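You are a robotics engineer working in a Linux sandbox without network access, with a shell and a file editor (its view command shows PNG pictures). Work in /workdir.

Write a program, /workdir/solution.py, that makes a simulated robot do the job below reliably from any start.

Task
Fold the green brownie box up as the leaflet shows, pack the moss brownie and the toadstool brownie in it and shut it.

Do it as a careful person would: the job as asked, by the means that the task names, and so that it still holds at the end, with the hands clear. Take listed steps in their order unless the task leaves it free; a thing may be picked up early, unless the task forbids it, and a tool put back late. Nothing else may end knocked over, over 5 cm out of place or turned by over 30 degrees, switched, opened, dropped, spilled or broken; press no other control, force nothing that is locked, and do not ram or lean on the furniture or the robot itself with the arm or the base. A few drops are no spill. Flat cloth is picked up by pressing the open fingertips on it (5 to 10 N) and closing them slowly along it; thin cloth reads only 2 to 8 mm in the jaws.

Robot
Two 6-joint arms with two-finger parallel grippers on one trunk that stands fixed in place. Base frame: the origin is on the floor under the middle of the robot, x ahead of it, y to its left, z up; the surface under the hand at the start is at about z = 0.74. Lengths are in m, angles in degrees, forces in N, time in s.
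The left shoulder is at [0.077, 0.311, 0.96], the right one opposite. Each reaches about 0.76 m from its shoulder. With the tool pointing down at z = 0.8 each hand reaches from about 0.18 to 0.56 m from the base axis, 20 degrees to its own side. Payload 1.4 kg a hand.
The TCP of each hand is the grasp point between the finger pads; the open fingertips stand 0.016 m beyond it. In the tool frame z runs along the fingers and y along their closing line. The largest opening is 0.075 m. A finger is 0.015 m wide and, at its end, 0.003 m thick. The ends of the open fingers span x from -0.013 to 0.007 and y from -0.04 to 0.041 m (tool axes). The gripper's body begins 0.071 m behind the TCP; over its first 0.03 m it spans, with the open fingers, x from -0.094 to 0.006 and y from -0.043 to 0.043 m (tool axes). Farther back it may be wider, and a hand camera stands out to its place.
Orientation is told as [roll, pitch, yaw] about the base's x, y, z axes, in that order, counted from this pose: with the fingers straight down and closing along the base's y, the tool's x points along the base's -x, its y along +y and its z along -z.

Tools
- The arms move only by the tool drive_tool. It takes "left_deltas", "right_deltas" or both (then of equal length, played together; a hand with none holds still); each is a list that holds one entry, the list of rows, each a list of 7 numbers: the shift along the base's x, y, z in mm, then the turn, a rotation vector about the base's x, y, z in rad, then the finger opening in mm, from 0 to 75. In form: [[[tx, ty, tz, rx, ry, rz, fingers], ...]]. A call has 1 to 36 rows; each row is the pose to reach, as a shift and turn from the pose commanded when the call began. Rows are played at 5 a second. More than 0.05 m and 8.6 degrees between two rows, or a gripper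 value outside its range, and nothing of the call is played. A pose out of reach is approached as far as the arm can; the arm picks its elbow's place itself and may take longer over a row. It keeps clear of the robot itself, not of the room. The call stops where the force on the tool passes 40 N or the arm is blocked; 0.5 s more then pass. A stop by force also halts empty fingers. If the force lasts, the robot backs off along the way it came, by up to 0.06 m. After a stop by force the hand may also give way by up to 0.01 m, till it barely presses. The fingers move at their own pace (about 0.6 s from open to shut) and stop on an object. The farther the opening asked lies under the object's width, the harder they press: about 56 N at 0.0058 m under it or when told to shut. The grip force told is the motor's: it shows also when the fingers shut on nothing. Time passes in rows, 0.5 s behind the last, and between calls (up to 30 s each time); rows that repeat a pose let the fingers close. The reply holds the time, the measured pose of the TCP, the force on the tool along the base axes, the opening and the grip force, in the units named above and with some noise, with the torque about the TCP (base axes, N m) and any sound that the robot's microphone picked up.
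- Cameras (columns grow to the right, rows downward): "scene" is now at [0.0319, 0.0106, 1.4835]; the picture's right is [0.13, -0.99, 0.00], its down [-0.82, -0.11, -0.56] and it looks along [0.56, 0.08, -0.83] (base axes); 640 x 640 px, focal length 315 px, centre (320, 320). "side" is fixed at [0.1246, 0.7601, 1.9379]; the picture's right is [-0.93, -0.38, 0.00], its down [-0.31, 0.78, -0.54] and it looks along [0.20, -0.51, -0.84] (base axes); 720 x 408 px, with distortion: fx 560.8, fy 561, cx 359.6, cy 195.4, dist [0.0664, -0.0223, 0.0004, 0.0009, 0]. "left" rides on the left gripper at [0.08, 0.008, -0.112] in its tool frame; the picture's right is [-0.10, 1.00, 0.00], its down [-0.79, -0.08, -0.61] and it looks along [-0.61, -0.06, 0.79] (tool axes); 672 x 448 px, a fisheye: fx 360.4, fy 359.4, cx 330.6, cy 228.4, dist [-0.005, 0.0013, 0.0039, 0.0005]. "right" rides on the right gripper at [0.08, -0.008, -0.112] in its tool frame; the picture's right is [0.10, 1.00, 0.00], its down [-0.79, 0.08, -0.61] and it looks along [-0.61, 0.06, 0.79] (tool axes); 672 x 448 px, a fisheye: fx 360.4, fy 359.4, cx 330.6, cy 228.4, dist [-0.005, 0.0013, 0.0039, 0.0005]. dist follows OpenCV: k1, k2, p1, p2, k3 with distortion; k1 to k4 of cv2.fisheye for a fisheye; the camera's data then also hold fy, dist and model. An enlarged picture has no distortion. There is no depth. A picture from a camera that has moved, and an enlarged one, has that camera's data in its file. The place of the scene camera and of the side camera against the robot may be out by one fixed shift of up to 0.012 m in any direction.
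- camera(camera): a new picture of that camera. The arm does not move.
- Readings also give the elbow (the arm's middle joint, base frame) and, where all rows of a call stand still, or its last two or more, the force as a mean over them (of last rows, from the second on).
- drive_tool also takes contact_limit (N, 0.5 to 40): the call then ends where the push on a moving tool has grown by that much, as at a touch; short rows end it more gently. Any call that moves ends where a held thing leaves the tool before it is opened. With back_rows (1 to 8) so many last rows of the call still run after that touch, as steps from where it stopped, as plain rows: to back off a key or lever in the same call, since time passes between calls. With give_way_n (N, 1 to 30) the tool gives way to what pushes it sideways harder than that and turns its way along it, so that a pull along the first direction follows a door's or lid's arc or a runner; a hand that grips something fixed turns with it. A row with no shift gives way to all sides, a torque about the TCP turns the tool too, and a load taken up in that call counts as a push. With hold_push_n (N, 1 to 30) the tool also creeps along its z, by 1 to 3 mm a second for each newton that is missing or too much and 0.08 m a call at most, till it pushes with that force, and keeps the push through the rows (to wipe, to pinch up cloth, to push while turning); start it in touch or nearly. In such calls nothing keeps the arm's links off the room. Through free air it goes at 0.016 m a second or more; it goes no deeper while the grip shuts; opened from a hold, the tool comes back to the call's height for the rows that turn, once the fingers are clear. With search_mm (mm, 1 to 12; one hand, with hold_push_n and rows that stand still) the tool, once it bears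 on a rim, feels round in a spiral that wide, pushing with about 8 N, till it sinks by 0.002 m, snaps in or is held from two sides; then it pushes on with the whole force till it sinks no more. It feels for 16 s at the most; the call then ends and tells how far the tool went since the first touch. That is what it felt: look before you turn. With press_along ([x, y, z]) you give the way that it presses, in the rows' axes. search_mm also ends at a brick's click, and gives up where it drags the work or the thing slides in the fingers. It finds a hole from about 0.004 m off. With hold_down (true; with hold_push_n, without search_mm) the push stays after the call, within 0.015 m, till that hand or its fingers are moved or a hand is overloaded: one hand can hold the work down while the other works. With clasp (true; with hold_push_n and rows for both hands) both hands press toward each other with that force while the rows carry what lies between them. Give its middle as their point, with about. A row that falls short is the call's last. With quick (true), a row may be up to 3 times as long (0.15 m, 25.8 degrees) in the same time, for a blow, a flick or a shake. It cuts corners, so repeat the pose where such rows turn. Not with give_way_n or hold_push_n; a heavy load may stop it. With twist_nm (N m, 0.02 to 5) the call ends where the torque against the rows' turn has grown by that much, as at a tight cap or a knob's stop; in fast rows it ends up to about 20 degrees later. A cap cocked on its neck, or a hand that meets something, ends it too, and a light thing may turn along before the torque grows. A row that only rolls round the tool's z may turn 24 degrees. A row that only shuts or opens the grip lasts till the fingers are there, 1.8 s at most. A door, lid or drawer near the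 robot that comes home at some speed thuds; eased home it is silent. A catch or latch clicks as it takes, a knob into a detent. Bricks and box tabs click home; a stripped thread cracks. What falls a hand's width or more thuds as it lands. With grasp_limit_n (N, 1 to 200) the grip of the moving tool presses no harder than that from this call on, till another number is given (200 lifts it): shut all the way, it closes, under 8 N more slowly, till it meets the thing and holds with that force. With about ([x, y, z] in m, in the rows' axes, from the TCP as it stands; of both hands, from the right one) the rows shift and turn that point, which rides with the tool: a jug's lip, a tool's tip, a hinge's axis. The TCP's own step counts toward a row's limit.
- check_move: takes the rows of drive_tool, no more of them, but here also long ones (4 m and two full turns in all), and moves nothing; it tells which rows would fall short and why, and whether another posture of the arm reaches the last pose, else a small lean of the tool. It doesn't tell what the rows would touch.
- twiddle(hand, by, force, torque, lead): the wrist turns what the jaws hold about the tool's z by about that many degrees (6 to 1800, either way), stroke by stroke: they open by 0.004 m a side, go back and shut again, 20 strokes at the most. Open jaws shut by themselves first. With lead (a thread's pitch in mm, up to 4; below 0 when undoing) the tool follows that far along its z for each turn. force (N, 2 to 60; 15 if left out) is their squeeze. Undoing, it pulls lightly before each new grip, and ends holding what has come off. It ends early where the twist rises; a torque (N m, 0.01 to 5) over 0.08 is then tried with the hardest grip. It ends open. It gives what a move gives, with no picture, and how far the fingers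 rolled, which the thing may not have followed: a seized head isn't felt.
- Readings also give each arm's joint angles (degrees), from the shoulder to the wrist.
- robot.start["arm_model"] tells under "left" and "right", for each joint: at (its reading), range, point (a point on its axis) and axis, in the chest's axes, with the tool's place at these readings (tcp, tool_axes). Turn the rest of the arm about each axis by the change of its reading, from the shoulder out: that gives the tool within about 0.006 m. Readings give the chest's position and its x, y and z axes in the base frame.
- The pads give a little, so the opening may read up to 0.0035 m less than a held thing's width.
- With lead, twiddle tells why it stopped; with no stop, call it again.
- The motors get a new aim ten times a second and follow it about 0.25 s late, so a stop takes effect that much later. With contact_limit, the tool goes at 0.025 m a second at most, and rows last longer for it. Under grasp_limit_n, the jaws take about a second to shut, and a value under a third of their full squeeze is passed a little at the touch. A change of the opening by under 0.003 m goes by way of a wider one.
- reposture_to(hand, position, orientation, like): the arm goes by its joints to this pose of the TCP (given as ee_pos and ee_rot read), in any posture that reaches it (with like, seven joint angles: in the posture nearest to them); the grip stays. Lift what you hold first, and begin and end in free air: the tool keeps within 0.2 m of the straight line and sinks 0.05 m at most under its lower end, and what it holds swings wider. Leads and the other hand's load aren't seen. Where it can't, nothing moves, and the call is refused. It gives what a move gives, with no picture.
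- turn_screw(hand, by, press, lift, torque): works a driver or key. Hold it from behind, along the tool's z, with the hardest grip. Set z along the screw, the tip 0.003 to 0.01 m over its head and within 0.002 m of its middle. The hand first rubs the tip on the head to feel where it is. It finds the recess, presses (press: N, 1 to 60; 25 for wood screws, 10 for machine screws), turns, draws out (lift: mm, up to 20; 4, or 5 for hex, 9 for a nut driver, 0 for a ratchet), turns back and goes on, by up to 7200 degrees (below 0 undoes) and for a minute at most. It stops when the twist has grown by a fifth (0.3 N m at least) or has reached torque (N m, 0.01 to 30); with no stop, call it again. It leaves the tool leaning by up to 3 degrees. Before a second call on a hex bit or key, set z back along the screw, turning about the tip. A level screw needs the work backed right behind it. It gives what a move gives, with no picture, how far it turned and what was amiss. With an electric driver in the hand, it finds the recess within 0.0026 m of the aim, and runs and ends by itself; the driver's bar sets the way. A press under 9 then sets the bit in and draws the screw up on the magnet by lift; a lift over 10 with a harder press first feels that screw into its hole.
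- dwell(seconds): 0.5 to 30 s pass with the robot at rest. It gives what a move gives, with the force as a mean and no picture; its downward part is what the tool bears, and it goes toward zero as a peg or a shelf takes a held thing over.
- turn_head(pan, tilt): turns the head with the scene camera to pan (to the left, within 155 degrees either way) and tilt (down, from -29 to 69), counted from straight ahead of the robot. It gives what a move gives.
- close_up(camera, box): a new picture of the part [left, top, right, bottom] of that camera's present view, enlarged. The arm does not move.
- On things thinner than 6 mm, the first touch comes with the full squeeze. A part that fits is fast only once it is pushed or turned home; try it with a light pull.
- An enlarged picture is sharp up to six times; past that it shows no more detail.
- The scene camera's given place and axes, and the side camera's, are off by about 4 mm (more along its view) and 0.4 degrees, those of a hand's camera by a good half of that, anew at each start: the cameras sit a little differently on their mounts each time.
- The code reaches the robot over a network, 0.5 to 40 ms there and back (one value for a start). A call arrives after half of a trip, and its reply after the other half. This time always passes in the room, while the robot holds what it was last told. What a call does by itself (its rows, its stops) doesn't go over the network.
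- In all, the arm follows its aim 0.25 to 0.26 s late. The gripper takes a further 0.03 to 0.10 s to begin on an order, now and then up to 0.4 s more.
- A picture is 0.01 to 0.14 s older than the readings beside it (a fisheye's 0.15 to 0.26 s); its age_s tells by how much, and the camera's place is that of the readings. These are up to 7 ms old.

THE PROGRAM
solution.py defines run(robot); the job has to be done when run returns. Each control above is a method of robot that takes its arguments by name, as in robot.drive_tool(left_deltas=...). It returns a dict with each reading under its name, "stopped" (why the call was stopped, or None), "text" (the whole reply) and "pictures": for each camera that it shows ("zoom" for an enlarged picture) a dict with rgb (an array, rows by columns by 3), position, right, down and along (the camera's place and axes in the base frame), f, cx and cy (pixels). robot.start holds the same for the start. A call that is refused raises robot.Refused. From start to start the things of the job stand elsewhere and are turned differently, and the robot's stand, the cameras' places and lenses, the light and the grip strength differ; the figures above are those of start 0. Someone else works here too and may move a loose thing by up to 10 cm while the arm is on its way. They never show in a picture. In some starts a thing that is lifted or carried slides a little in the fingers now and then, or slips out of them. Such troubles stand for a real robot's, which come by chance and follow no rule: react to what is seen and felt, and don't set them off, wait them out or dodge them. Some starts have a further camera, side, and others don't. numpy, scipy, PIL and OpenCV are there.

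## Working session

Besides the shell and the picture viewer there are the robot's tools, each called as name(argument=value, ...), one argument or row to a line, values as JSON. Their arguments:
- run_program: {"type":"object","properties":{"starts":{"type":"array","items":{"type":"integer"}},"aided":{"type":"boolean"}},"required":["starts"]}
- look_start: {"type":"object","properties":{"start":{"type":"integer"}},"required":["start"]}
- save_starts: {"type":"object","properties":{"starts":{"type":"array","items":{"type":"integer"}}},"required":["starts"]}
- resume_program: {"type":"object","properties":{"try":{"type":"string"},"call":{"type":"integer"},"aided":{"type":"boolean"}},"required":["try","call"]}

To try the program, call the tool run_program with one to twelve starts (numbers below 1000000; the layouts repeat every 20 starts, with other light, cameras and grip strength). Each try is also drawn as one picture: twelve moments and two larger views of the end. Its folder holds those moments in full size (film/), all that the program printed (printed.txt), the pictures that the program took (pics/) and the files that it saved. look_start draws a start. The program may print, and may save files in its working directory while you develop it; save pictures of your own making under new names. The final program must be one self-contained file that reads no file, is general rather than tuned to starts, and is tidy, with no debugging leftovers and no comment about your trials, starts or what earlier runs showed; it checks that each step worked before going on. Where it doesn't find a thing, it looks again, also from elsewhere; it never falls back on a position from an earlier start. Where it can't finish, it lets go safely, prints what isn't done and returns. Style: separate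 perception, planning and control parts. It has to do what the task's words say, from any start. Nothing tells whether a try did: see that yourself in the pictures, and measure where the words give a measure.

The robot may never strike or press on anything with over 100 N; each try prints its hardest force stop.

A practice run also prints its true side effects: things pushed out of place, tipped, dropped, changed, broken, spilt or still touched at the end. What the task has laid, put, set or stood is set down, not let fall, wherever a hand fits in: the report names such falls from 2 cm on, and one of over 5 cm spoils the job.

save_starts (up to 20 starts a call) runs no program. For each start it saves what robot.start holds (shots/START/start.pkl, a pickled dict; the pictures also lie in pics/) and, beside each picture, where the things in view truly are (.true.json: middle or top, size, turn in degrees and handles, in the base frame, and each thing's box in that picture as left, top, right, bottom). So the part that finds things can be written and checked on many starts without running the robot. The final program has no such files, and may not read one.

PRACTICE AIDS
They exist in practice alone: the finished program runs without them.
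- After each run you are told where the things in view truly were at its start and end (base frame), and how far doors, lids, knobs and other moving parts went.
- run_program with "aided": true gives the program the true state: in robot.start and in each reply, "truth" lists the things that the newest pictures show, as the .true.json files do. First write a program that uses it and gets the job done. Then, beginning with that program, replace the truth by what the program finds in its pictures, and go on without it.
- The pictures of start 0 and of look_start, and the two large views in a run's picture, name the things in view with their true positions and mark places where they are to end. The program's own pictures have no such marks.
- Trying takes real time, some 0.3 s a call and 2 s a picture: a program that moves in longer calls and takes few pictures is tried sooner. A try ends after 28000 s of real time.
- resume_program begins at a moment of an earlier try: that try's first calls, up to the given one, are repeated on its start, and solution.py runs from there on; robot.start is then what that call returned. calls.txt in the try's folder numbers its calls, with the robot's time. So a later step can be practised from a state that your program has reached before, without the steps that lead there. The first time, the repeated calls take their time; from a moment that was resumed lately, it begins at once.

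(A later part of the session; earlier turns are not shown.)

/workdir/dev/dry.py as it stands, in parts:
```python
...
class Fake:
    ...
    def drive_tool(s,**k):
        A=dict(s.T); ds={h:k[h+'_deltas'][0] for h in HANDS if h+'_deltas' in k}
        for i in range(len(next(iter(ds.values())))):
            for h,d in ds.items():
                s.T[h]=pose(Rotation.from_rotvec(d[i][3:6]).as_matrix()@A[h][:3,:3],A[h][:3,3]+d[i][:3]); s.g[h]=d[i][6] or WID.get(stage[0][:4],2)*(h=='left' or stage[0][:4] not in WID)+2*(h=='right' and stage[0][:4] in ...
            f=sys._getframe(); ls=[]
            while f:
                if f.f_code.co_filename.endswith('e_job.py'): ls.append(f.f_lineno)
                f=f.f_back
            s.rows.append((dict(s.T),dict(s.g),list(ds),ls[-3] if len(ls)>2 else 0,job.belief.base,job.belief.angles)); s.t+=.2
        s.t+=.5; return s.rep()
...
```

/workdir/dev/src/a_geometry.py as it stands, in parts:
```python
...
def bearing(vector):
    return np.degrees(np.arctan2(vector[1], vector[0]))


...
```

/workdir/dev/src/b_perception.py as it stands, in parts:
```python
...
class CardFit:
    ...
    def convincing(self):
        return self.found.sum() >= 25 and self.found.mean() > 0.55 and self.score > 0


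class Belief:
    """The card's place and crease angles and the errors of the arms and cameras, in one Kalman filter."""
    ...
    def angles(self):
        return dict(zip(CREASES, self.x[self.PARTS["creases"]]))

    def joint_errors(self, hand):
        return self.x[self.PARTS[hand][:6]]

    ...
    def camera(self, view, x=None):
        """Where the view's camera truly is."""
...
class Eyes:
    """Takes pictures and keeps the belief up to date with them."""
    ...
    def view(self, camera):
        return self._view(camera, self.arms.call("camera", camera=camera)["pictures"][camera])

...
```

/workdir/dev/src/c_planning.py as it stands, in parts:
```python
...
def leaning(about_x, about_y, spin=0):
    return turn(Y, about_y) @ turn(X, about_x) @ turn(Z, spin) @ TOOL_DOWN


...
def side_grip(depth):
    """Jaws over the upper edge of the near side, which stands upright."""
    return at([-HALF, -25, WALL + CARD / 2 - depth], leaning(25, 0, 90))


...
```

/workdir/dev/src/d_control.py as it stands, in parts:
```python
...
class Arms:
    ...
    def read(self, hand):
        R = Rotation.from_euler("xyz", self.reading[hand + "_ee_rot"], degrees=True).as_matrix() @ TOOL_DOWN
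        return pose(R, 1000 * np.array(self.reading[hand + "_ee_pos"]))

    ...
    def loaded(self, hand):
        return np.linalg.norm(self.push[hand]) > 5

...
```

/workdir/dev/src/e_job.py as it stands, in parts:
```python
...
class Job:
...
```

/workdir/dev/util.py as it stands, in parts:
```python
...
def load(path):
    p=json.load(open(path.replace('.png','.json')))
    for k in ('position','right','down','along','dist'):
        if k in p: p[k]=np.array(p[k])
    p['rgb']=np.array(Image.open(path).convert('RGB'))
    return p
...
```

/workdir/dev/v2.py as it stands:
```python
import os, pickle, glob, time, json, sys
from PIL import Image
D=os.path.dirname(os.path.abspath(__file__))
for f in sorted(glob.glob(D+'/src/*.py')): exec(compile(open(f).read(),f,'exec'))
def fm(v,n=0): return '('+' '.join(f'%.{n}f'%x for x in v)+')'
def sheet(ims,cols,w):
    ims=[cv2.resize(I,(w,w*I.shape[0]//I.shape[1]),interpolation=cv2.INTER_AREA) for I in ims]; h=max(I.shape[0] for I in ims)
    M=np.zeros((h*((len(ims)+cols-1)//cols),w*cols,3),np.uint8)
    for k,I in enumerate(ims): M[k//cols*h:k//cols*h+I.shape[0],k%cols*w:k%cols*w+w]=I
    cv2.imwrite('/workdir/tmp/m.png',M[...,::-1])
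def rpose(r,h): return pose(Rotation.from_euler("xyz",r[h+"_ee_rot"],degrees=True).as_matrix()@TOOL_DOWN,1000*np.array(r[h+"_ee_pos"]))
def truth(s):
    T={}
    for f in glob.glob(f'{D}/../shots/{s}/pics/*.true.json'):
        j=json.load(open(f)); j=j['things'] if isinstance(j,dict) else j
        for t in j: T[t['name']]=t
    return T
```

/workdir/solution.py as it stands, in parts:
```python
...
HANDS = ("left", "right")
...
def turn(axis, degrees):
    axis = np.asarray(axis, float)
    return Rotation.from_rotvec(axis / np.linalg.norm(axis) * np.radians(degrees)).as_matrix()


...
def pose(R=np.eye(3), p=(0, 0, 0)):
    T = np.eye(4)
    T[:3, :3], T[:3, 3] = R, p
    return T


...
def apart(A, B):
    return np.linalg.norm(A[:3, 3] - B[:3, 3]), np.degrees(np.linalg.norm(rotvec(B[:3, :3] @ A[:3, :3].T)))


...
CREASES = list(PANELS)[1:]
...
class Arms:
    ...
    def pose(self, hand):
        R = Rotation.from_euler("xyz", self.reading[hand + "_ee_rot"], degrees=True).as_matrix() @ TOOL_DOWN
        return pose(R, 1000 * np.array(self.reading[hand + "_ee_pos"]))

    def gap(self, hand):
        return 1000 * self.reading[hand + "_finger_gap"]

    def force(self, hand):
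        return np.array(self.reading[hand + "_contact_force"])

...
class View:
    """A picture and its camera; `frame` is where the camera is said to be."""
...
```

```bash
cd /workdir; cat dev/lab.py | head -170; cat dev/off.py; ls runs/046*/ ; head -5 runs/046*/calls.txt
```

```text
import pickle


class Ears:
    def __init__(s,robot): s.r=robot; s.start=robot.start; s.n=0
    def __getattr__(s,name):
        def f(**k):
            r=getattr(s.r,name)(**k); s.n+=1
            if 'heard' in r: print('  !!',s.n,r['heard'])
            return r
        return f
class Lab:
    lidonly=False
    def __init__(s,robot):
        robot=Ears(robot)
        print(list(robot.start)[:40]) if 'left_ee_pos' not in robot.start else 0
        s.a=Arms(robot); s.spy=Spy(s.a); s.B=true_box(robot.start); s.ang={}; s.log=[]; s.cam='side' if 'side' in robot.start.get('pictures',{}) else 'scene'
        if len(robot.start.get('pictures',{}))<3:
            s.B=pose(p=(370,-170,740)); s.look('resume')
    def snap(s,cam,tag=''):
        a=s.a; r=a.call('camera',camera=cam); s.take(r)
        s.log.append(dict(cam=cam,tag=tag,call=a.calls,pic={k:v for k,v in r['pictures'][cam].items() if k!='rgb'},B=s.B,Bt=s.Bt,truth=s.truth,ang=dict(s.ang),T={h:a.pose(h) for h in HANDS},gap={h:a.gap(h) for h in HANDS},aim=dict(a.aim),force={h:a.force(h) for h in HANDS}))
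        pickle.dump(s.log,open('log.pkl','wb'))
    def look(s,tag='',P=(0,0,30),half=70):
        r=s.spy.zoom(apply(s.B,P),half,s.cam); s.take(r)
        print(s.a.calls,tag,s.brief(r),'L',fm(s.a.force('left')),'R',fm(s.a.force('right')))
    def brief(s,r):
        if not s.lidonly: return short(r)
        return short(r).split()[:3] and ' '.join(short(r).split()[:3])+' '+' '.join('%s=%.0f'%(k,s.ang.get(n,0)) for k,n in (('bw','back wall'),('l','lid'),('f','flap'),('nw','near wing'),('fw','far wing')))
    def take(s,r):
        B=true_box(r)
        if B is not None: s.B=B; s.Bt=true_tilted(r)
        s.truth=tr(r)
        for t in tr(r):
            if 'now' in t and t['name'].startswith('green'): s.ang[t['name'][18:].replace('left','far').replace('right','near').replace('lid w','w').replace('lid f','f')]=t['now']
        seen={t['name'][18:].replace('left','far').replace('right','near').replace('lid w','w').replace('lid f','f'):np.array(t['centre'])*1000 for t in tr(r) if 'now' in t and t['name'].startswith('green')}
        lid=[n for n in ('lid','flap','near wing','far wing') if n in seen]
        if lid and 'back wall' not in seen:
            mid=lambda n:[*(np.min(PANELS[n][3],0)+np.max(PANELS[n][3],0))/2,1.5]
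            s.ang['back wall']=min(np.arange(-10,100,.5),key=lambda b:sum(np.linalg.norm(apply(panel_poses(s.Bt,{**s.ang,'back wall':b})[n],mid(n))-seen[n]) for n in lid))
    def go(s,h,T,gap=None,z=130):
        s.a.travel(z,**{h:(T,gap)})
    def park(s,h):
        s.go(h,at([300,300 if h=='left' else -400,900],grip(0,0,0)))
    def hold(s,h,P,R,gap=0,f=18):
        a=s.a; s.go(h,s.B@shift(0,0,25)@at(P,R),gap)
        a.move(**{h:[Step(s.B@shift(0,0,16)@at(P,R))]})
        a.move(**{h:[Step(s.B@shift(0,0,-8)@at(P,R),rows=4)]},free=False)
        a.move(**{h:[Step(a.pose(h),push=[0,0,-f],rows=8)]})
    def lift(s,h,dz=110):
        a=s.a; T=a.pose(h); a.move(**{h:[Step(T,rows=4),Step(shift(0,0,dz)@T)]},free=False)
    def drag(s,h,G,P=(0,-30,0),R=None):
        a=s.a; s.hold(h,P,grip(0,0,0) if R is None else R,75,12); T2=G@inv(s.B)@a.pose(h); d=T2[:3,3]-a.pose(h)[:3,3]; d[2]=0
        f=[0,0,-12]+6*d/np.linalg.norm(d); C=T2; es=[]
        a.move(**{h:[Step(a.pose(h),push=f),Step(C,push=f)]},pace=15)
        for k in range(5):
            P=a.pose(h); e=(T2-P)[:3,3]*[1,1,0]; w=np.degrees(rotvec(T2[:3,:3]@P[:3,:3].T)[2]); es.append(fm([*e[:2],w]))
            if np.linalg.norm(e)<5 and abs(w)<1.5: break
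            C=shift(*e)@about(C[:3,3],UP,w)@C; a.move(**{h:[Step(C,push=f,rows=2)]},pace=15)
        s.lift(h,40); s.look('dragged'+''.join(es))
    def flip(s,h,name,L,spin,v,pinch=20,push=20,roll=33):
        a=s.a; F=s.B@crease_frame(name)@shift(0,v,-1.5); ax=-F[:3,1]
        R=turn([0,1,0],5)@turn(UP,spin)@TOOL_DOWN; k=np.sign(R[0,1]); g=min(75,L+16); tout=[0,k*g/2,16]
        s.go(h,F@at([L+5,0,25],R,tout),g,100)
        s.snap(h,'flip '+name)
        for z in (14,8): a.move(**{h:[Step(F@at([L+5,0,z],R,tout))]})
        a.move(**{h:[Step(F@at([L+5,0,3],R,tout)),Step(F@at([L+5,0,2],R,tout),push=[0,0,-push],at=tout,rows=6)]})
        ms=[]
        for i in range(30):
            M=(np.array(a.reading[h+'_moment'])-np.cross(a.pose(h)[:3,2]*.016,a.force(h)))@ax; ms.append(M)
            if M<max(ms)-0.4*a.force(h)[2]*g/1000: break
            A=a.aim[h]; a.play({h:[(about(apply(A,TIP),ax,0.6)@A,g)]})
        a.play({h:[(a.aim[h],L-12)]},dict(grasp_limit_n=pinch)); print(name,'level',fm(ms[-4:],2),len(ms),'gap %.1f'%a.gap(h),a.reading[h+'_grip_force'])
        T=a.pose(h); tin=[0,-k*a.gap(h)/2,16]; piv=apply(T,tin)
        try: a.move(**{h:[Step(about(piv,ax,d)@T,push=[0,0,-min(push,17)],at=tin) for d in np.linspace(0,roll,9)[1:]]},spin=8)
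        except Blocked as e: print('roll',str(e)[:60])
        g=a.gap(h)
        a.play({h:[(a.aim[h],75)]*3}); s.lift(h,50); s.snap(h,'flipped '+name); s.look('flipped %.1f'%g,apply(inv(s.B),F[:3,3]))
        if s.ang.get(name,9)<6.5: s.flip(h,name,L,spin,v,pinch,push,roll)
def O(rx,ry,spin): return turn([0,1,0],ry)@turn([1,0,0],rx)@turn(UP,spin)@TOOL_DOWN
def pad(P,R,d,g): return at(P,R,[0,np.sign(R[:,1]@d)*g/2,16])
OTHER={'left':'right','right':'left'}
def side(s,name,h,RR,v,HP,HR,goal=156,wait=15):
    a=s.a; top=goal-4; sx=PANELS[name][1][0]
    def arc(d,r=48,f=0):
        R=RR(d); g=float(np.interp(d,[30,90],[75,28])); c,n=np.cos(np.radians(d)),np.sin(np.radians(d))
        return Step(s.B@pad([sx*(71.5+r*c),v,r*n+2.5],R,[sx,0,0],g),g,push=f*s.B[:3,:3]@[-sx*n,0,c])
    s.go(h,shift(0,0,25)@arc(0,76).T,75,100)
    s.hold(OTHER[h],HP,HR); s.look('held'); s.snap(h,'held '+name)
    a.move(**{h:[Step(shift(0,0,10)@arc(0,74).T)]}); a.move(**{h:[arc(1,73)]})
    a.move(pace=8,free=False,**{h:[arc(4,45)]+[arc(d,f=4) for d in np.linspace(10,top,15)]+[arc(top,f=5)]*2}); s.look('top')
    for k in range(2):
        s.snap(h,'top '+name); e=goal-s.ang[name]
        if abs(e)>2: top+=0.8*e; a.move(free=False,**{h:[arc(top,f=5)]*2})
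    a.call('dwell',seconds=wait); s.look('waited %.0f'%top)
    a.move(pace=15,free=False,**{h:[arc(d,r=52) for d in np.linspace(top,85,6)]+[Step(shift(0,0,50)@arc(85).T,50)]}); s.snap(h,'up '+name); s.look('back')
    s.lift(OTHER[h])
def ear_pose(B,name,a,lean=83,r=42,depth=24):
    sx=-1 if 'near' in name else 1; sd=name.split()[0]+' side'
    P=panel_poses(B,{sd:lean,name:a})[name]; sy=PANELS[name][1][1]
    Z=np.array([-sx,0,0.]); X=np.array([0,sx*sy,0.])
    return P@at([sx*(132.5-depth),sy*(68.3+r),1.5],np.c_[X,np.cross(Z,X),Z])
def ear(s,name,top=150,wait=20,h='right',r=42,depth=20):
    a=s.a; sd=name.split()[0]+' side'; lean=s.ang.get(sd,90); d0=0 if name=='far front ear' else -12
    E=lambda d,dp=depth,ln=lean:ear_pose(s.B,name,d,ln,r,dp)
    out=shift(*(s.B[:3,0]*PANELS[sd][1][0]*r*np.sin(np.radians(d0-s.ang.get(name,0)))))
    s.go(h,out@E(d0,-15),44,110); s.snap(h,'above '+name)
    a.move(**{h:[Step(out@E(d0))]}); a.play({h:[(a.aim[h],0)]*2},dict(grasp_limit_n=30)); g=a.gap(h)
    a.move(free=False,spin=8,**{h:[Step(E(d,ln=np.interp(d,[0,30],[lean,86]))) for d in np.linspace(d0,top,22)]}); s.snap(h,'top '+name)
    a.call('dwell',seconds=wait); s.look(name+' gap %.1f'%g)
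    a.move(free=False,spin=8,**{h:[Step(E(d,ln=np.interp(d,[90,120],[89,86]))) for d in np.linspace(top,90,9)[1:]]})
    a.play({h:[(a.aim[h],24)]*2}); a.move(**{h:[Step(E(90,-30,89))]}); s.snap(h,'off '+name); s.look('off %d'%wait)
def front(s,ry=-25):
    a=s.a; G=lambda B,dp=28,ln=90: side_grip(B,ln,depth=dp)
    s.go('right',G(s.B,-15),36,110); s.go('left',roller(s.B@shift(0,35,22),10,2,45,0,-30,ry=ry).T,0,60); s.snap('right','above side'); s.snap('left','before wall')
    a.move(right=[Step(G(s.B))]); a.play({'right':[(a.aim['right'],0)]*2},dict(grasp_limit_n=200))
    T=a.pose('right'); tilt=about(apply(s.B,[0,-71.5,0]),s.B[:3,0],10); B=s.B.copy()
    a.move(right=[Step(tilt@T,rows=4)],left=[Step(roller(B@shift(0,32,0),14,2,45,0,-30,ry=ry).T,rows=4)],free=False)
    a.move(left=[roller(B,14,2,45,0,-30,ry=ry)],pace=12)
    a.move(right=[Step(T,rows=3),Step(T,push=[0,0,-10],rows=4)],free=False); s.look('down'); B=s.B.copy()
    a.move(left=[roller(B,t,0.2*t,45,0,-30+t/3,f=2,ry=ry) for t in np.linspace(15,90,12)],pace=14,free=False); s.snap('left','wall up'); s.look('up'); B=s.B.copy()
    seq=[(90,50,45,45),(91,70,41,60),(91,90,35,62),(91,105,30,57),(91,120,24,51),(91,135,18,44),(91,150,12,34)]
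    a.move(left=[roller(B,*q,10,f=4,ry=ry) for q in seq],pace=7,spin=4,free=False); s.snap('left','rolled'); s.look('rolled')
    def W(z,g,f=0,B=B): return Step(B@at([10,68.3,z],turn([0,1,0],ry)@TOOL_DOWN),g,push=[0,0,-f],rows=4)
    def rep(t): s.look(t+' gap %.1f %s %s'%(a.gap('left'),fm(apply(inv(B)@a.pose('left'),TIP)),[l for l in a.reading['text'].split('\n') if 'click' in l or 'sound' in l]))
    a.move(left=[W(30,22)],free=False); rep('upright')
    a.move(right=[Step(a.pose('right'),rows=3)],free=False); a.play({'right':[(a.aim['right'],24)]*2}); a.move(right=[Step(G(B,-40))]); rep('let go')
    a.play({'left':[(a.aim['left'],0)]*2},dict(grasp_limit_n=12)); rep('shut'); s.snap('left','shut')
    a.move(left=[Step(a.pose('left'),push=[0,0,-14],rows=5)],free=False); rep('pressed')
    a.move(left=[Step(a.pose('left'),rows=3)],free=False); a.play({'left':[(a.aim['left'],40)]*2}); rep('eased'); s.snap('left','eased')
def side_grip(B,lean,y=-25,tilt=30,depth=28,name='near side'):
    sx=PANELS[name][1][0]; c,n=np.cos(np.radians(tilt)),np.sin(np.radians(tilt))
    Z=np.array([-sx*c,n,0]); X=np.array([-sx*n,-c,0])
    return panel_poses(B,{name:lean})[name]@at([sx*(134.6-depth),y,1.5],np.c_[X,np.cross(Z,X),Z])
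def U(d): return np.array([np.cos(np.radians(d)),np.sin(np.radians(d))])
def roller(B,t1,t23,rho,gap,x=0,d=42,ry=-15,f=0,off=0):
    al=t1+t23; H3=np.array([71.5,1.5])+63.2*U(t1)+6.6*U(t1+t23/2)
    L=H3+61*U(al)-(61-d)*U(max(al,103-rho))+(4+off)*U(al-90)
    R=turn([0,1,0],ry)@turn([1,0,0],-rho)@TOOL_DOWN
    return Step(B@pad([x,*L],R,[0,-1,0],gap),gap,push=f*B[:3,:3]@[0,*U(al+90)])
def straddle(B,z=3,y=-25,tilt=30,x=-55,g=40):
    R=turn([1,0,0],tilt)@turn([0,1,0],-3)@turn(UP,90)@TOOL_DOWN
    return B@pad([x,y,z],R,[1,0,0],g)
# offline clearance checks and drawings
import numpy as np, cv2, os
D=os.path.dirname(os.path.abspath(__file__))
for f in ('core.py','box.py','ctl.py','dbg.py'): exec(open(f'{D}/{f}').read())
from scipy.spatial import cKDTree, ConvexHull
def fill(V,step=5):
    V=np.array(V,float); H=ConvexHull(V); P=[]
    for s in H.simplices:
        a,b,c=V[s]; n=int(max(np.linalg.norm(b-a),np.linalg.norm(c-a),np.linalg.norm(c-b))/step)+1
        i,j=np.meshgrid(np.arange(n+1),np.arange(n+1)); m=i+j<=n
        P.append(a+np.outer(i[m]/n,b-a)+np.outer(j[m]/n,c-a))
    P=np.vstack(P); return P[np.unique(np.round(P/step*1.5),axis=0,return_index=True)[1]]
def cube(x0,x1,y0,y1,z0,z1): return [(x,y,z) for x in(x0,x1) for y in(y0,y1) for z in(z0,z1)]
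def cyl(a,b,r):
    a,b=np.array(a,float),np.array(b,float); d=(b-a)/np.linalg.norm(b-a); u=np.cross(d,[.3,.5,.8]); u/=np.linalg.norm(u); v=np.cross(d,u)
    return [e+r*(np.cos(t)*u+np.sin(t)*v) for e in(a,b) for t in np.arange(10)*np.pi/5]
SEC=[(16,-6,3),(-6,-24,8),(-28,-50,14),(-55,-94,20),(-71,-94,20)]
FIN=[[(x,y,z) for z,w,t in SEC[i:i+2] for x in(6,w) for y in(0,t)] for i in range(4)]
BODY=[cube(-94,6,-43,43,-101,-71),cyl((-44,0,-101),(-44,0,-140),30),cyl((-44,0,-140),(-44,0,-195),36),cube(78,112,-22,22,-140,-105),cube(-14,85,-4,4,-130,-120)]
FINP=np.vstack([fill(f,3) for f in FIN]); BODYP=np.vstack([fill(b,7) for b in BODY])
def hand_parts(T,gap):
    o=[apply(T,np.array(f)*[1,s,1]+[0,s*gap/2,0]) for f in FIN for s in(1,-1)]
    return o+[apply(T,b) for b in BODY]
def hand_cloud(T,gap): return apply(T,np.vstack([FINP*[1,s,1]+[0,s*gap/2,0] for s in(1,-1)]+[BODYP]))
def arm_caps(h,T):
    _,p,_=arm_chain(h,inverse_kinematics(h,T)); return [(p[1],p[2],45),(p[2],p[3],38),(p[3],p[4],40)]
def capdist(P,caps):
    o=1e9
    for a,b,r in caps:
        t=np.clip((P-a)@(b-a)/((b-a)@(b-a)),0,1); o=min(o,np.linalg.norm(P-a-np.outer(t,b-a),axis=1).min()-r)
    return o
def hands_gap(TL,gL,TR,gR):
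    L,R=hand_cloud(TL,gL)[::3],hand_cloud(TR,gR)[::3]; cl,cr=arm_caps('left',TL),arm_caps('right',TR)
    d=cKDTree(L).query(R)[0].min()
    return min(d,capdist(L,cr),capdist(R,cl),*[capdist(np.linspace(a,b,12),cr)-r for a,b,r in cl])
def margin(h,T):
    q=inverse_kinematics(h,T); e=apart(arm_chain(h,q)[0],T)[0]
    return joint_margin(q) if e<1 else -e
def panel_gap(P,T,name):
    Q=apply(inv(T),P); poly=np.array(PANELS[name][3],float); a=poly; b=np.roll(poly,-1,0)
    t=np.clip(np.einsum('nkd,kd->nk',Q[:,None,:2]-a,b-a)/((b-a)**2).sum(1),0,1)
    d=np.linalg.norm(Q[:,None,:2]-a-t[...,None]*(b-a),axis=2).min(1)
    ins=(((a[:,1]>Q[:,1:2])!=(b[:,1]>Q[:,1:2]))&(Q[:,:1]<(b[:,0]-a[:,0])*(Q[:,1:2]-a[:,1])/(b[:,1]-a[:,1]+1e-9)+a[:,0])).sum(1)%2
    return (np.hypot(d*(1-ins),Q[:,2]-1.5)-1.5).min()
def box_gaps(T,gap,B,ang,skip=25,lim=12):
    P=hand_cloud(T,gap); P=P[apply(inv(T),P)[:,2]<16-skip]; ps=panel_poses(B,ang)
    o={n:panel_gap(P[::2],ps[n],n) for n in PANELS}; o['table']=P[:,2].min()-TABLE
    return {k:round(v) for k,v in o.items() if v<lim}
def draw(B,ang,hands,views=((200,35),(180,89),(270,10)),size=420,span=520,centre=None):
    polys=[]; ps=panel_poses(B,ang); c=B[:3,3]+[0,0,50] if centre is None else np.array(centre)
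    for n in PANELS: polys.append((apply(ps[n],[(x,y,1.5) for x,y in PANELS[n][3]]),(60,170,90),n))
    for h,(T,g) in hands.items():
        for V in hand_parts(T,g)+[np.array(cyl(a,b,r)) for a,b,r in arm_caps(h,T)[1:]]:
            for s in ConvexHull(V).simplices: polys.append((V[s],(200,120,120) if h=='left' else (120,120,210),None))
    out=[]
    for az,el in views:
        w=np.array([np.cos(np.radians(az))*np.cos(np.radians(el)),np.sin(np.radians(az))*np.cos(np.radians(el)),np.sin(np.radians(el))])
        r=np.cross(UP,w); r/=np.linalg.norm(r); u=np.cross(w,r)
        I=np.full((size,size,3),245,np.uint8); Z=np.full((size,size),-1e9); yy,xx=np.mgrid[:size,:size]
        for V,col,n in polys:
            q=np.c_[(V-c)@r*size/span+size/2,size/2-(V-c)@u*size/span,(V-c)@w]
            N=np.cross(q[1]-q[0],q[2]-q[0]); N/=np.linalg.norm(N)+1e-9
            if abs(N[2])<1e-3: continue
            m=np.zeros((size,size),np.uint8); cv2.fillPoly(m,[np.int32(q[:,:2].round())],1)
            if n: cv2.polylines(m,[np.int32(q[:,:2].round())],True,2)
            k=m>0; z=np.clip(q[0,2]-(N[0]*(xx[k]-q[0,0])+N[1]*(yy[k]-q[0,1]))/N[2],q[:,2].min(),q[:,2].max()); f=z>Z[k]
            iy,ix=yy[k][f],xx[k][f]; Z[iy,ix]=z[f]; I[iy,ix]=np.outer(np.where(m[iy,ix]==2,.4,.55+.45*abs(N[2])),col)
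        out.append(I)
    return np.hstack(out)
def save(rows): cv2.imwrite('/workdir/tmp/m.png',np.vstack(rows)[...,::-1])
def body_gap(h,T,g=20):
    P=hand_cloud(T,g)[::5]; d=np.maximum(P[:,0]-168,P[:,2]-893).min()
    _,p,_=arm_chain(h,inverse_kinematics(h,T))
    return min(d,capdist(P,[(p[0]-[0,0,70],p[0],50),(p[1],p[2],45)]))
TRAY={n:90 for n in CREASES if not any(w in n for w in('back wall','lid','flap','wing'))}
def arm_box(h,T,B,ang):
    ps=panel_poses(B,ang); P=np.vstack([apply(ps[n],[(x,y,0) for x,y in PANELS[n][3]]) for n in PANELS]); return capdist(P,arm_caps(h,T))
def report(tag,h,Ts,B,ang,gap=36,other=None,skip=0,ignore=()):
    g={}
    for T in Ts:
        for k,v in box_gaps(T,gap,B,ang,skip=skip,lim=25).items():
            if k not in ignore: g[k]=min(g.get(k,99),v)
    print(tag,'n%d m%.0f b%.0f arm%.0f'%(len(Ts),min(margin(h,T) for T in Ts),min(body_gap(h,T) for T in Ts),min(arm_box(h,T,B,ang) for T in Ts)),g,'' if other is None else 'h%.0f'%min(hands_gap(*((other,9,T,gap) if h=='right' else (T,gap,other,9))) for T in Ts[::2]))
for f in ('lab.py','lid.py'): exec(open(f'{D}/{f}').read())
calls.txt
film
film.png
log.pkl
pics
printed.txt
solution.py
1 2.2 s drive_tool
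2 3.0 s drive_tool
3 4.4 s drive_tool
4 6.5 s drive_tool
5 8.4 s drive_tool
```

```bash
cd /workdir; python3 - <<'E'
import json,glob
f=sorted(glob.glob('shots/13/pics/*.true.json'))
print(f)
print(open(f[0]).read()[:2500])
E
cat dev/vis.py; cat dev/t1.py
```

```text
['shots/13/pics/000_left.true.json', 'shots/13/pics/000_right.true.json', 'shots/13/pics/000_scene.true.json', 'shots/13/pics/000_side.true.json']
{"time_s": 0.0, "things": [{"name": "green brownie box", "centre": [0.447, -0.144, 0.741], "size": [0.143, 0.143, 0.003], "yaw": 179.0, "tilt": 0, "foot_top_z": [0.74, 0.743], "box": [-58, 194, 15, 266]}, {"name": "moss brownie", "centre": [0.452, 0.139, 0.758], "size": [0.05, 0.085, 0.02], "yaw": -88.0, "tilt": 0, "foot_top_z": [0.748, 0.768], "box": [36, 196, 92, 258]}, {"name": "green brownie box inside", "top": [0.447, -0.145, 0.743], "size": [0.116, 0.106], "yaw": 179.0}, {"name": "toadstool brownie", "centre": [0.572, 0.142, 0.758], "size": [0.05, 0.085, 0.02], "yaw": -88.0, "tilt": 0, "foot_top_z": [0.748, 0.768], "box": [77, 263, 132, 313]}, {"name": "green brownie box right side", "centre": [0.344, -0.141, 0.741], "moves": "turns", "axis": [0.03, 1.0, 0.0], "pivot": [0.376, -0.142, 0.741], "now": -0.0, "shut_open": [90.0, 0.0], "box": [-75, 161, -24, 207]}, {"name": "green brownie box right back ear", "centre": [0.342, -0.239, 0.741], "handles": [[0.345, -0.261, 0.741]], "moves": "turns", "axis": [-1.0, 0.03, 0.0], "pivot": [0.342, -0.209, 0.741], "now": 0.0, "shut_open": [90.0, 0.0], "box": [-80, 176, -57, 209]}, {"name": "green brownie box back wall", "centre": [0.445, -0.247, 0.741], "moves": "turns", "axis": [-1.0, 0.03, 0.0], "pivot": [0.445, -0.215, 0.741], "now": -0.0, "shut_open": [90.0, 0.0], "box": [-70, 203, -21, 264]}, {"name": "cottage door",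 "centre": [0.458, 0.422, 0.775], "size": [0.03, 0.007, 0.058], "yaw": -90.0, "tilt": 0, "foot_top_z": [0.746, 0.804], "box": [241, 208, 267, 243]}, {"name": "wafer ridge roll", "centre": [0.348, 0.37, 0.76], "size": [0.013, 0.12, 0.013], "yaw": 0.0, "tilt": 0, "foot_top_z": [0.753, 0.766], "box": [123, 111, 235, 145]}, {"name": "green brownie box right front ear", "centre": [0.347, -0.043, 0.741], "handles": [[0.352, -0.021, 0.741]], "moves": "turns", "axis": [1.0, -0.03, 0.0], "pivot": [0.345, -0.073, 0.741], "now": -0.0, "shut_open": [90.0, 0.0], "box": [-46, 157, -7, 198]}, {"name": "marble wafer board", "centre": [0.348, 0.37, 0.748], "size": [0.16, 0.06, 0.016], "yaw": -90.0, "tilt": 0, "foot_top_z": [0.74, 0.756], "box": [104, 78, 266, 161]}, {"name": "green brownie box right lid wing", "centre": [0.352, -0.346, 0.741], "handles": [[0.328, -0.361, 0.741]], "moves": "turns", "axis": [0.03, 1.0, 0.0], "pivot": [0.375, -0.343, 0.741], "now": 0.0, "shut_open": [90.0, 0.0], "box": [-80, 198, -69, 214]}, {"name": "forked fir half", "centre": [0.508, 0.412, 0.788], "size": [0.072, 0.007, 0.084], "
import numpy as np, cv2, os, pickle, glob, time, json, sys
from PIL import Image
from scipy.spatial import ConvexHull
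from scipy.ndimage import gaussian_filter1d
D=os.path.dirname(os.path.abspath(__file__))
for f in ('core.py','box.py','ctl.py','dbg.py','see.py'): exec(open(f'{D}/{f}').read())
def neutral_of(rgb):
    p=cv2.GaussianBlur(rgb.astype(np.float32),(0,0),2)[-110:-20,220:450].reshape(-1,3)+3; p=p[p.sum(1)<np.percentile(p.sum(1),60)]
    return float(np.median(np.log(p[:,1]/p[:,0])))
def logs(run):
    d=glob.glob(f'{D}/../runs/{run}*')[0]; L=[l for l in pickle.load(open(d+'/log.pkl','rb')) if l]; out=[]
    for cam in ('left','right','scene'):
        ls=[l for l in L if l['cam']==cam]; fs=sorted(glob.glob(f'{d}/pics/*_{cam}.png'))[::-1]
        for l,f in zip(ls[::-1],fs):
            j=json.load(open(f[:-3]+'json')); assert np.allclose(j['position'],l['pic']['position'],atol=2e-4),f
            l['pic']['rgb']=np.array(Image.open(f).convert('RGB')); l['file']=os.path.basename(f)[:-4]; out.append(l)
    return sorted(out,key=lambda l:l['file'])
def overlay(view,frames,fit=None,before=None,text=''):
    I=view.picture['rgb'].astype(float); I=255*np.clip(I/np.percentile(I,99),0,1)**.8; I[view.clear==0]*=[.7,.7,1]; I=np.uint8(I).copy()
    if before is not None:
        for p in green_borders(view,before)[2]: cv2.circle(I,tuple(np.int32(p.round())),1,(0,80,255),-1)
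    pn,pt,px,n=green_borders(view,frames)
    if len(px):
        o=np.arange(-2,3)-.7; ok=(-(sample(fit.slope,px[:,None]+o[:,None]*n[:,None])*n[:,None]).sum(2)).sum(1)>.3
        for p,k in zip(px,ok): cv2.circle(I,tuple(np.int32(p.round())),2,(255,255,0) if k else (255,0,0),-1)
    cv2.putText(I,text,(4,22),0,.7,(255,0,255),2); return I
def sheet(ims,cols,w):
    ims=[cv2.resize(I,(w,w*I.shape[0]//I.shape[1]),interpolation=cv2.INTER_AREA) for I in ims]; h=max(I.shape[0] for I in ims)
    M=np.zeros((h*((len(ims)+cols-1)//cols),w*cols,3),np.uint8)
    for k,I in enumerate(ims): M[k//cols*h:k//cols*h+I.shape[0],k%cols*w:k%cols*w+w]=I
    cv2.imwrite('/workdir/tmp/m.png',M[...,::-1])
from vis import *
ims=[]; res=[]
for run in sys.argv[1].split(','):
  for l in logs(run):
    h=l['cam']
    if h=='scene': continue
    v=View(l['pic'],neutral_of(l['pic']['rgb'])); T=l['T'][h]; o='left' if h=='right' else 'right'
    v.hide(arm_solids(h,T,l['gap'][h])[:9],3); v.hide(arm_solids(o,l['T'][o],l['gap'][o]),10)
    B=l.get('Bt',l['B']); ang=l.get('ang',{}); names=[n for n in CREASES if abs(ang.get(n,0))>2]
    def err(x): return pose(Rotation.from_rotvec(np.radians(3*x[3:6])).as_matrix()@T[:3,:3],T[:3,3]+6*x[:3])
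    def place(x):
        C=inv(err(x)@inv(T)@v.frame); a={**ang,**{n:ang[n]+4*d for n,d in zip(names,x[6:])}}
        return np.array(list(panel_poses(C@B,a).values()))
    t=time.time(); f=CardFit(v,place,6+len(names)).solve(); t=time.time()-t
    dq=inverse_kinematics(h,err(f.x))-inverse_kinematics(h,T)
    print(l['file'],l.get('tag','')[:16],'n%d in%.2f %.1fs'%(len(f.found),f.found.mean(),t),'e',fm(f.x[:3]*6),'w',fm(f.x[3:6]*3,1),'s',fm(f.spread[:3]*6,1),'dq',fm(dq,1),' '.join('%s%+.0f'%(''.join(w[0] for w in n.split()),4*d) for n,d,s in zip(names,f.x[6:],f.spread[6:]) if s<.5))
    ims.append(overlay(v,place(f.x),f,place(0*f.x),l['file'])); res.append(dict(run=run,h=h,T=T,true=err(f.x),aim=l.get('aim'),force=l.get('force'),inl=f.found.mean(),n=len(f.found),spread=f.spread[:6],tag=l.get('tag','')))
pickle.dump(res,open('../tmp/res_%s.pkl'%sys.argv[1],'wb'))
a,b=(int(x) for x in sys.argv[2:4]); sheet(ims[a:b],3,560)
```

```bash
cd /workdir/dev; cat > debug.py <<'E'


# ---- development only ----
import pickle, base64, traceback, sys, time, copy
def fm(v,n=0): return '('+' '.join(f'%.{n}f'%x for x in v)+')'
def ab(n): return {'near wing':'nw','far wing':'fw','front wall':'F','wall top':'T','inner wall':'I','back wall':'B'}.get(n) or ''.join(w[0] for w in n.split())
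class Spy:
    def __init__(s,robot,n): s.r=robot; s.start=robot.start; s.n=n; s.Refused=robot.Refused; s.truth=[]; s.tn=-1; s.calls=[]; s.t=0
    def __getattr__(s,name):
        def f(**k):
            r=getattr(s.r,name)(**k); s.n+=1; s.t=r.get('clock',s.t)
            if 'heard' in r: log('  heard',r['heard'])
            if r.get('stopped'): log('  stopped',r['stopped'][:150])
            t=r.get('truth')
            if t and r.get('pictures'): s.truth=t['things'] if isinstance(t,dict) else t; s.tn=s.n
            s.calls.append((s.n,name,k,{a:b for a,b in r.items() if a not in('pictures','truth','text')},where()))
            return r
        return f
def where():
    f=sys._getframe(); o=[]
    while f:
        if isinstance(f.f_locals.get('self'),Job) and f.f_code.co_name not in('run','attempt','move','<lambda>'): o.append('%s:%d'%(f.f_code.co_name,f.f_lineno))
        f=f.f_back
    return '>'.join(o[::-1])
def log(*a): LOG.write('%d %ds '%(SPY.n,SPY.t)+' '.join(map(str,a))+'\n'); LOG.flush()
def true_state():
    B,ang,oth=None,{},{}
    for t in SPY.truth:
        if t['name']=='green brownie box':
            R=turn(Z,t['yaw']-180)@turn(X,-t['tilt']); B=pose(R,np.array(t['centre'])*1000-R[:,2]*1.5)
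        elif t['name'].startswith('green') and 'now' in t:
            n=t['name'][18:].replace('left','far').replace('right','near').replace('lid w','w').replace('lid f','f')
            if n in CREASES: ang[n]=t['now']
        elif t['name'].endswith(' brownie'): oth[t['name']]=t
    return B,ang,oth
_absorb=Belief.absorb
def absorb(s,view,loaded=False):
    before=copy.deepcopy((s.x,s.P,s.base)); a0=s.angles; b0=s.base; t=time.process_time(); fit=_absorb(s,view,loaded); t=time.process_time()-t
    B,ang,_=view.truth; a=s.angles; sd=np.sqrt(np.diag(s.P)); sa=dict(zip(CREASES,sd[s.PARTS['creases']]))
    e='' if B is None else 'err%s%+.1f t%.0f/%.0f'%(fm((s.base-B)[:3,3]),(bearing(s.base[:3,0])-bearing(B[:3,0])+180)%360-180,np.degrees(np.arccos(min(1,s.base[2,2]))),np.degrees(np.arccos(B[2,2])))
    ch=' '.join('%s=%.0f~%.0f%s'%(ab(n),a[n],sa[n],'/%.0f'%ang[n] if n in ang else '') for n in CREASES if abs(a[n]-a0[n])>1.5 or abs(a[n]-ang.get(n,a[n]))>2.5 or sa[n]>3.5)
    log(' #%d'%view.n,view.camera[0].upper(),'ok' if fit.convincing() else 'NO','%d*%.2f'%(len(fit.found),fit.found.mean() if len(fit.found) else 0),'%s%.0f'%(fm(s.base[:2,3]),bearing(s.base[:3,0])),'mv%.0f'%apart(b0,s.base)[0],e,ch)
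    VIEWS.append(dict(n=view.n,camera=view.camera,args=view.args,pic={k:v for k,v in view.picture.items() if k!='rgb'},before=before,after=copy.deepcopy((s.x,s.P,s.base)),loaded=loaded,truth=view.truth,ok=fit.convincing(),where=where(),cpu=t))
    return fit
Belief.absorb=absorb
_view=Eyes._view
def view_(s,camera,picture,tint=None):
    v=_view(s,camera,picture,tint); v.n=SPY.n; v.truth=true_state(); v.args=({h:s.arms.read(h) for h in HANDS},{h:s.arms.gap(h) for h in HANDS},tint)
    ALL[v.n]=dict(camera=camera,args=v.args,pic={k:x for k,x in picture.items() if k!='rgb'},truth=v.truth,things=SPY.truth,x=s.belief.x.copy(),base=s.belief.base); return v
Eyes._view=view_
_look=Eyes.look
def look(s,*c,**k):
    log('look',where(),' '.join('%s g%.0f F%s'%(h[0],s.arms.gap(h),fm(s.arms.force(h))) for h in HANDS if s.arms.loaded(h) or s.arms.opening[h]==0)); return _look(s,*c,**k)
Eyes.look=look
_mb=Eyes.measure_brownie
def mb(s,view,name,*a,**k):
    T=_mb(s,view,name,*a,**k); t=view.truth[2].get(name)
    log(' #%d'%view.n,name,None if T is None else fm(T[:3,3])+'%.0f'%(bearing(T[:3,0])%180),'true',t and fm(np.array(t['centre'])*1000-[0,0,10])+'%.0f t%d'%(t['yaw']%180,t['tilt'])); return T
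Eyes.measure_brownie=mb
_jaws=Arms.jaws
def jaws(s,hand,gap,limit=None,rows=3):
    g0=s.gap(hand); g=_jaws(s,hand,gap,limit,rows); log('  jaws',hand,'%.1f->%.1f (%.0f,%s)'%(g0,g,gap,limit)); return g
Arms.jaws=jaws
def dump(): pickle.dump(dict(views=VIEWS,states=STATES,calls=SPY.calls,all=ALL),open('log.pkl','wb'))
class Halt(BaseException): pass
_attempt=Job.attempt
def attempt(s,name,step,creases):
    if any(u in name for u in UNTIL): raise Halt
    v=s.eyes.overview
    STATES[SPY.n]=copy.deepcopy(dict(n=SPY.n,name=name,belief=s.belief.__dict__,arms={k:x for k,x in s.arms.__dict__.items() if k not in('robot','belief','reading')},job={k:x for k,x in s.__dict__.items() if k not in('belief','arms','eyes')},eyes={k:x for k,x in s.eyes.__dict__.items() if k not in('belief','arms','overview')},overview=v and (v.frame,v.tint,{k:x for k,x in v.picture.items() if k!='rgb'})))
    log('==',name); _attempt(s,name,step,creases); dump()
    log('=> ',' '.join('%s=%.0f'%(ab(n),a) for n,a in s.belief.angles.items() if abs(a)>2))
Job.attempt=attempt
_recover=Job.recover
def recover(s,*a):
    global TROUBLES
    log('!!',''.join(traceback.format_exception_only(*sys.exc_info()[:2])).strip()[:200],[f.name+':%d'%f.lineno for f in traceback.extract_tb(sys.exc_info()[2])][1:4]); TROUBLES+=1
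    if TROUBLES>MAXT: raise Halt
    return _recover(s,*a)
Job.recover=recover
def run(robot):
    global LOG,SPY,VIEWS,STATES,ALL,TROUBLES
    st=pickle.loads(base64.b64decode(STATE)) if STATE else None
    LOG=open('log.txt','w'); SPY=Spy(robot,st['n'] if st else 0); VIEWS=[]; STATES={}; ALL={}; TROUBLES=0
    job=Job(SPY)
    if st:
        job.belief.__dict__.update(st['belief']); job.arms.__dict__.update(st['arms']); job.__dict__.update(st['job']); job.eyes.__dict__.update(st['eyes'])
        if st['overview']:
            v=job.eyes.overview=View.__new__(View); v.frame,v.tint,v.picture=st['overview']; v.green=np.zeros((640,640)); v.camera='scene'; v.tool=None
    try: job.run()
    except Halt: print('halted')
    except Exception: log(traceback.format_exc()); print(traceback.format_exc()[-600:])
    log('end', 'left',fm(job.belief.joint_errors('left'),1),'right',fm(job.belief.joint_errors('right'),1)); dump()
E
cat > mk.py <<'E'
# mk.py [final] [until=a,b] [maxt=N] [from=RUN:CALL]
import sys,glob,os,pickle,base64
D=os.path.dirname(os.path.abspath(__file__)); o=dict((a.split('=')+[''])[:2] for a in sys.argv[1:])
s=''.join(open(f).read() for f in sorted(glob.glob(D+'/src/*.py')))
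if 'final' not in o:
    st=b''
    if 'from' in o:
        r,c=o['from'].split(':'); S=pickle.load(open(glob.glob(f'{D}/../runs/{r}*')[0]+'/log.pkl','rb'))['states'][int(c)]; print(S['name']); st=base64.b64encode(pickle.dumps(S))
    s+=open(D+'/debug.py').read()+'UNTIL=%r; MAXT=%s; STATE=%r\n'%([u for u in o.get('until','').split(',') if u],o.get('maxt',3),st)
    if 'extra' in o: s+=open(D+'/'+o['extra']).read()
compile(s,'s','exec'); open(D+'/../solution.py','w').write(s)
E
sed -i 's/ls\[-3\] if len(ls)>2 else 0/ls[-1]/' dry.py
python3 - <<'E'
import re
p='src/c_planning.py'; s=open(p).read()
s=s.replace("leaning(25, 0, 90))","leaning(30, 0, 90))"); open(p,'w').write(s)
E
(python3 dry.py 1 > ../tmp/d1.txt 2>&1 & python3 dry.py 17 > ../tmp/d17.txt 2>&1; wait); cat ../tmp/d1.txt ../tmp/d17.txt
```

```text
find the blank               t   2 done=True joint 11@123 hands 290@123 body 63@123 card 99@123 table 99@123
loosen the near side         t  34 done=True joint 17@176 hands 419@159 body 36@159 card 99@159 table 99@159
loosen the far side          t  66 done=True joint 9@159 hands 451@159 body 90@159 card 99@159 table 99@159
fold the far side up         t 120 done=True joint 12@184 hands 30@204 body 49@211 card 99@184 table 99@184
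fold the near side up        t 170 done=True joint 15@185 hands 10@208 body 22@184 card 8@185 table 99@184
fold the near front ear in   t 212 done=True joint 28@219 hands 31@229 body 49@232 card 99@219 table 99@219
fold the far front ear in    t 239 done=True joint 6@232 hands 47@232 body 76@228 card 99@228 table 99@228
fold the far back ear in     t 266 done=True joint 19@228 hands 124@228 body 120@228 card 99@228 table 99@228
fold the near back ear in    t 292 done=True joint 29@229 hands 149@232 body 49@232 card 99@228 table 99@228
roll the front wall over     t 332 done=True joint 19@256 hands 6@278 body 19@257 card -1@269 table 99@247
click its tabs home          t 352 done=True joint 22@287 hands 10@287 body 70@289 card -1@292 table 99@287
fold the far wing up         t 405 done=True joint 10@376 hands 75@376 body 70@358 card -1@364 table 99@358
fold the near wing up        t 443 done=True joint 14@362 hands 158@379 body 22@368 card -1@379 table 99@362
fold the flap up             t 472 done=True joint 12@395 hands 48@397 body 52@395 card -1@393 table 99@393
pack the moss brownie        t 505 done=True joint 12@423 hands 191@416 body 70@416 card 0@422 table 99@416
pack the toadstool brownie   t 532 done=True joint 15@423 hands 223@423 body 75@423 card 2@422 table 99@417
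shut the lid                 t 591 done=True joint 14@469 hands 74@488 body 75@492 card -1@470 table 99@465
find the blank               t   2 done=True joint 11@123 hands 517@123 body 63@123 card 99@123 table 99@123
loosen the near side         t  33 done=True joint 17@176 hands 430@160 body 79@160 card 99@159 table 99@159
loosen the far side          t  64 done=True joint 9@159 hands 451@159 body 90@159 card 99@159 table 99@159
fold the far side up         t 118 done=True joint 12@184 hands 30@204 body 49@211 card 99@184 table 99@184
fold the near side up        t 168 done=True joint 15@185 hands 10@208 body 22@184 card 8@185 table 99@184
fold the near front ear in   t 211 done=True joint 28@219 hands 31@229 body 49@232 card 99@219 table 99@219
fold the far front ear in    t 237 done=True joint 6@232 hands 47@232 body 76@228 card 99@228 table 99@228
fold the far back ear in     t 264 done=True joint 19@228 hands 124@228 body 120@228 card 99@228 table 99@228
fold the near back ear in    t 291 done=True joint 29@229 hands 149@232 body 49@232 card 99@228 table 99@228
roll the front wall over     t 330 done=True joint 19@256 hands 6@278 body 19@257 card -1@269 table 99@247
click its tabs home          t 351 done=True joint 22@287 hands 10@287 body 70@289 card -1@292 table 99@287
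fold the far wing up         t 404 done=True joint 10@376 hands 75@376 body 70@358 card -1@364 table 99@358
fold the near wing up        t 441 done=True joint 14@362 hands 158@379 body 22@368 card -1@379 table 99@362
fold the flap up             t 470 done=True joint 12@395 hands 48@397 body 52@395 card -1@393 table 99@393
pack the moss brownie        t 504 done=True joint 7@422 hands 191@416 body 70@416 card -1@422 table 99@416
pack the toadstool brownie   t 532 done=True joint 10@422 hands 224@423 body 75@417 card 2@422 table 99@417
shut the lid                 t 591 done=True joint 14@469 hands 74@488 body 75@492 card -1@470 table 99@465
```

```bash
cd /workdir; python3 dev/mk.py maxt=2
wc solution.py
```

```text
 1606  9035 80210 solution.py
```

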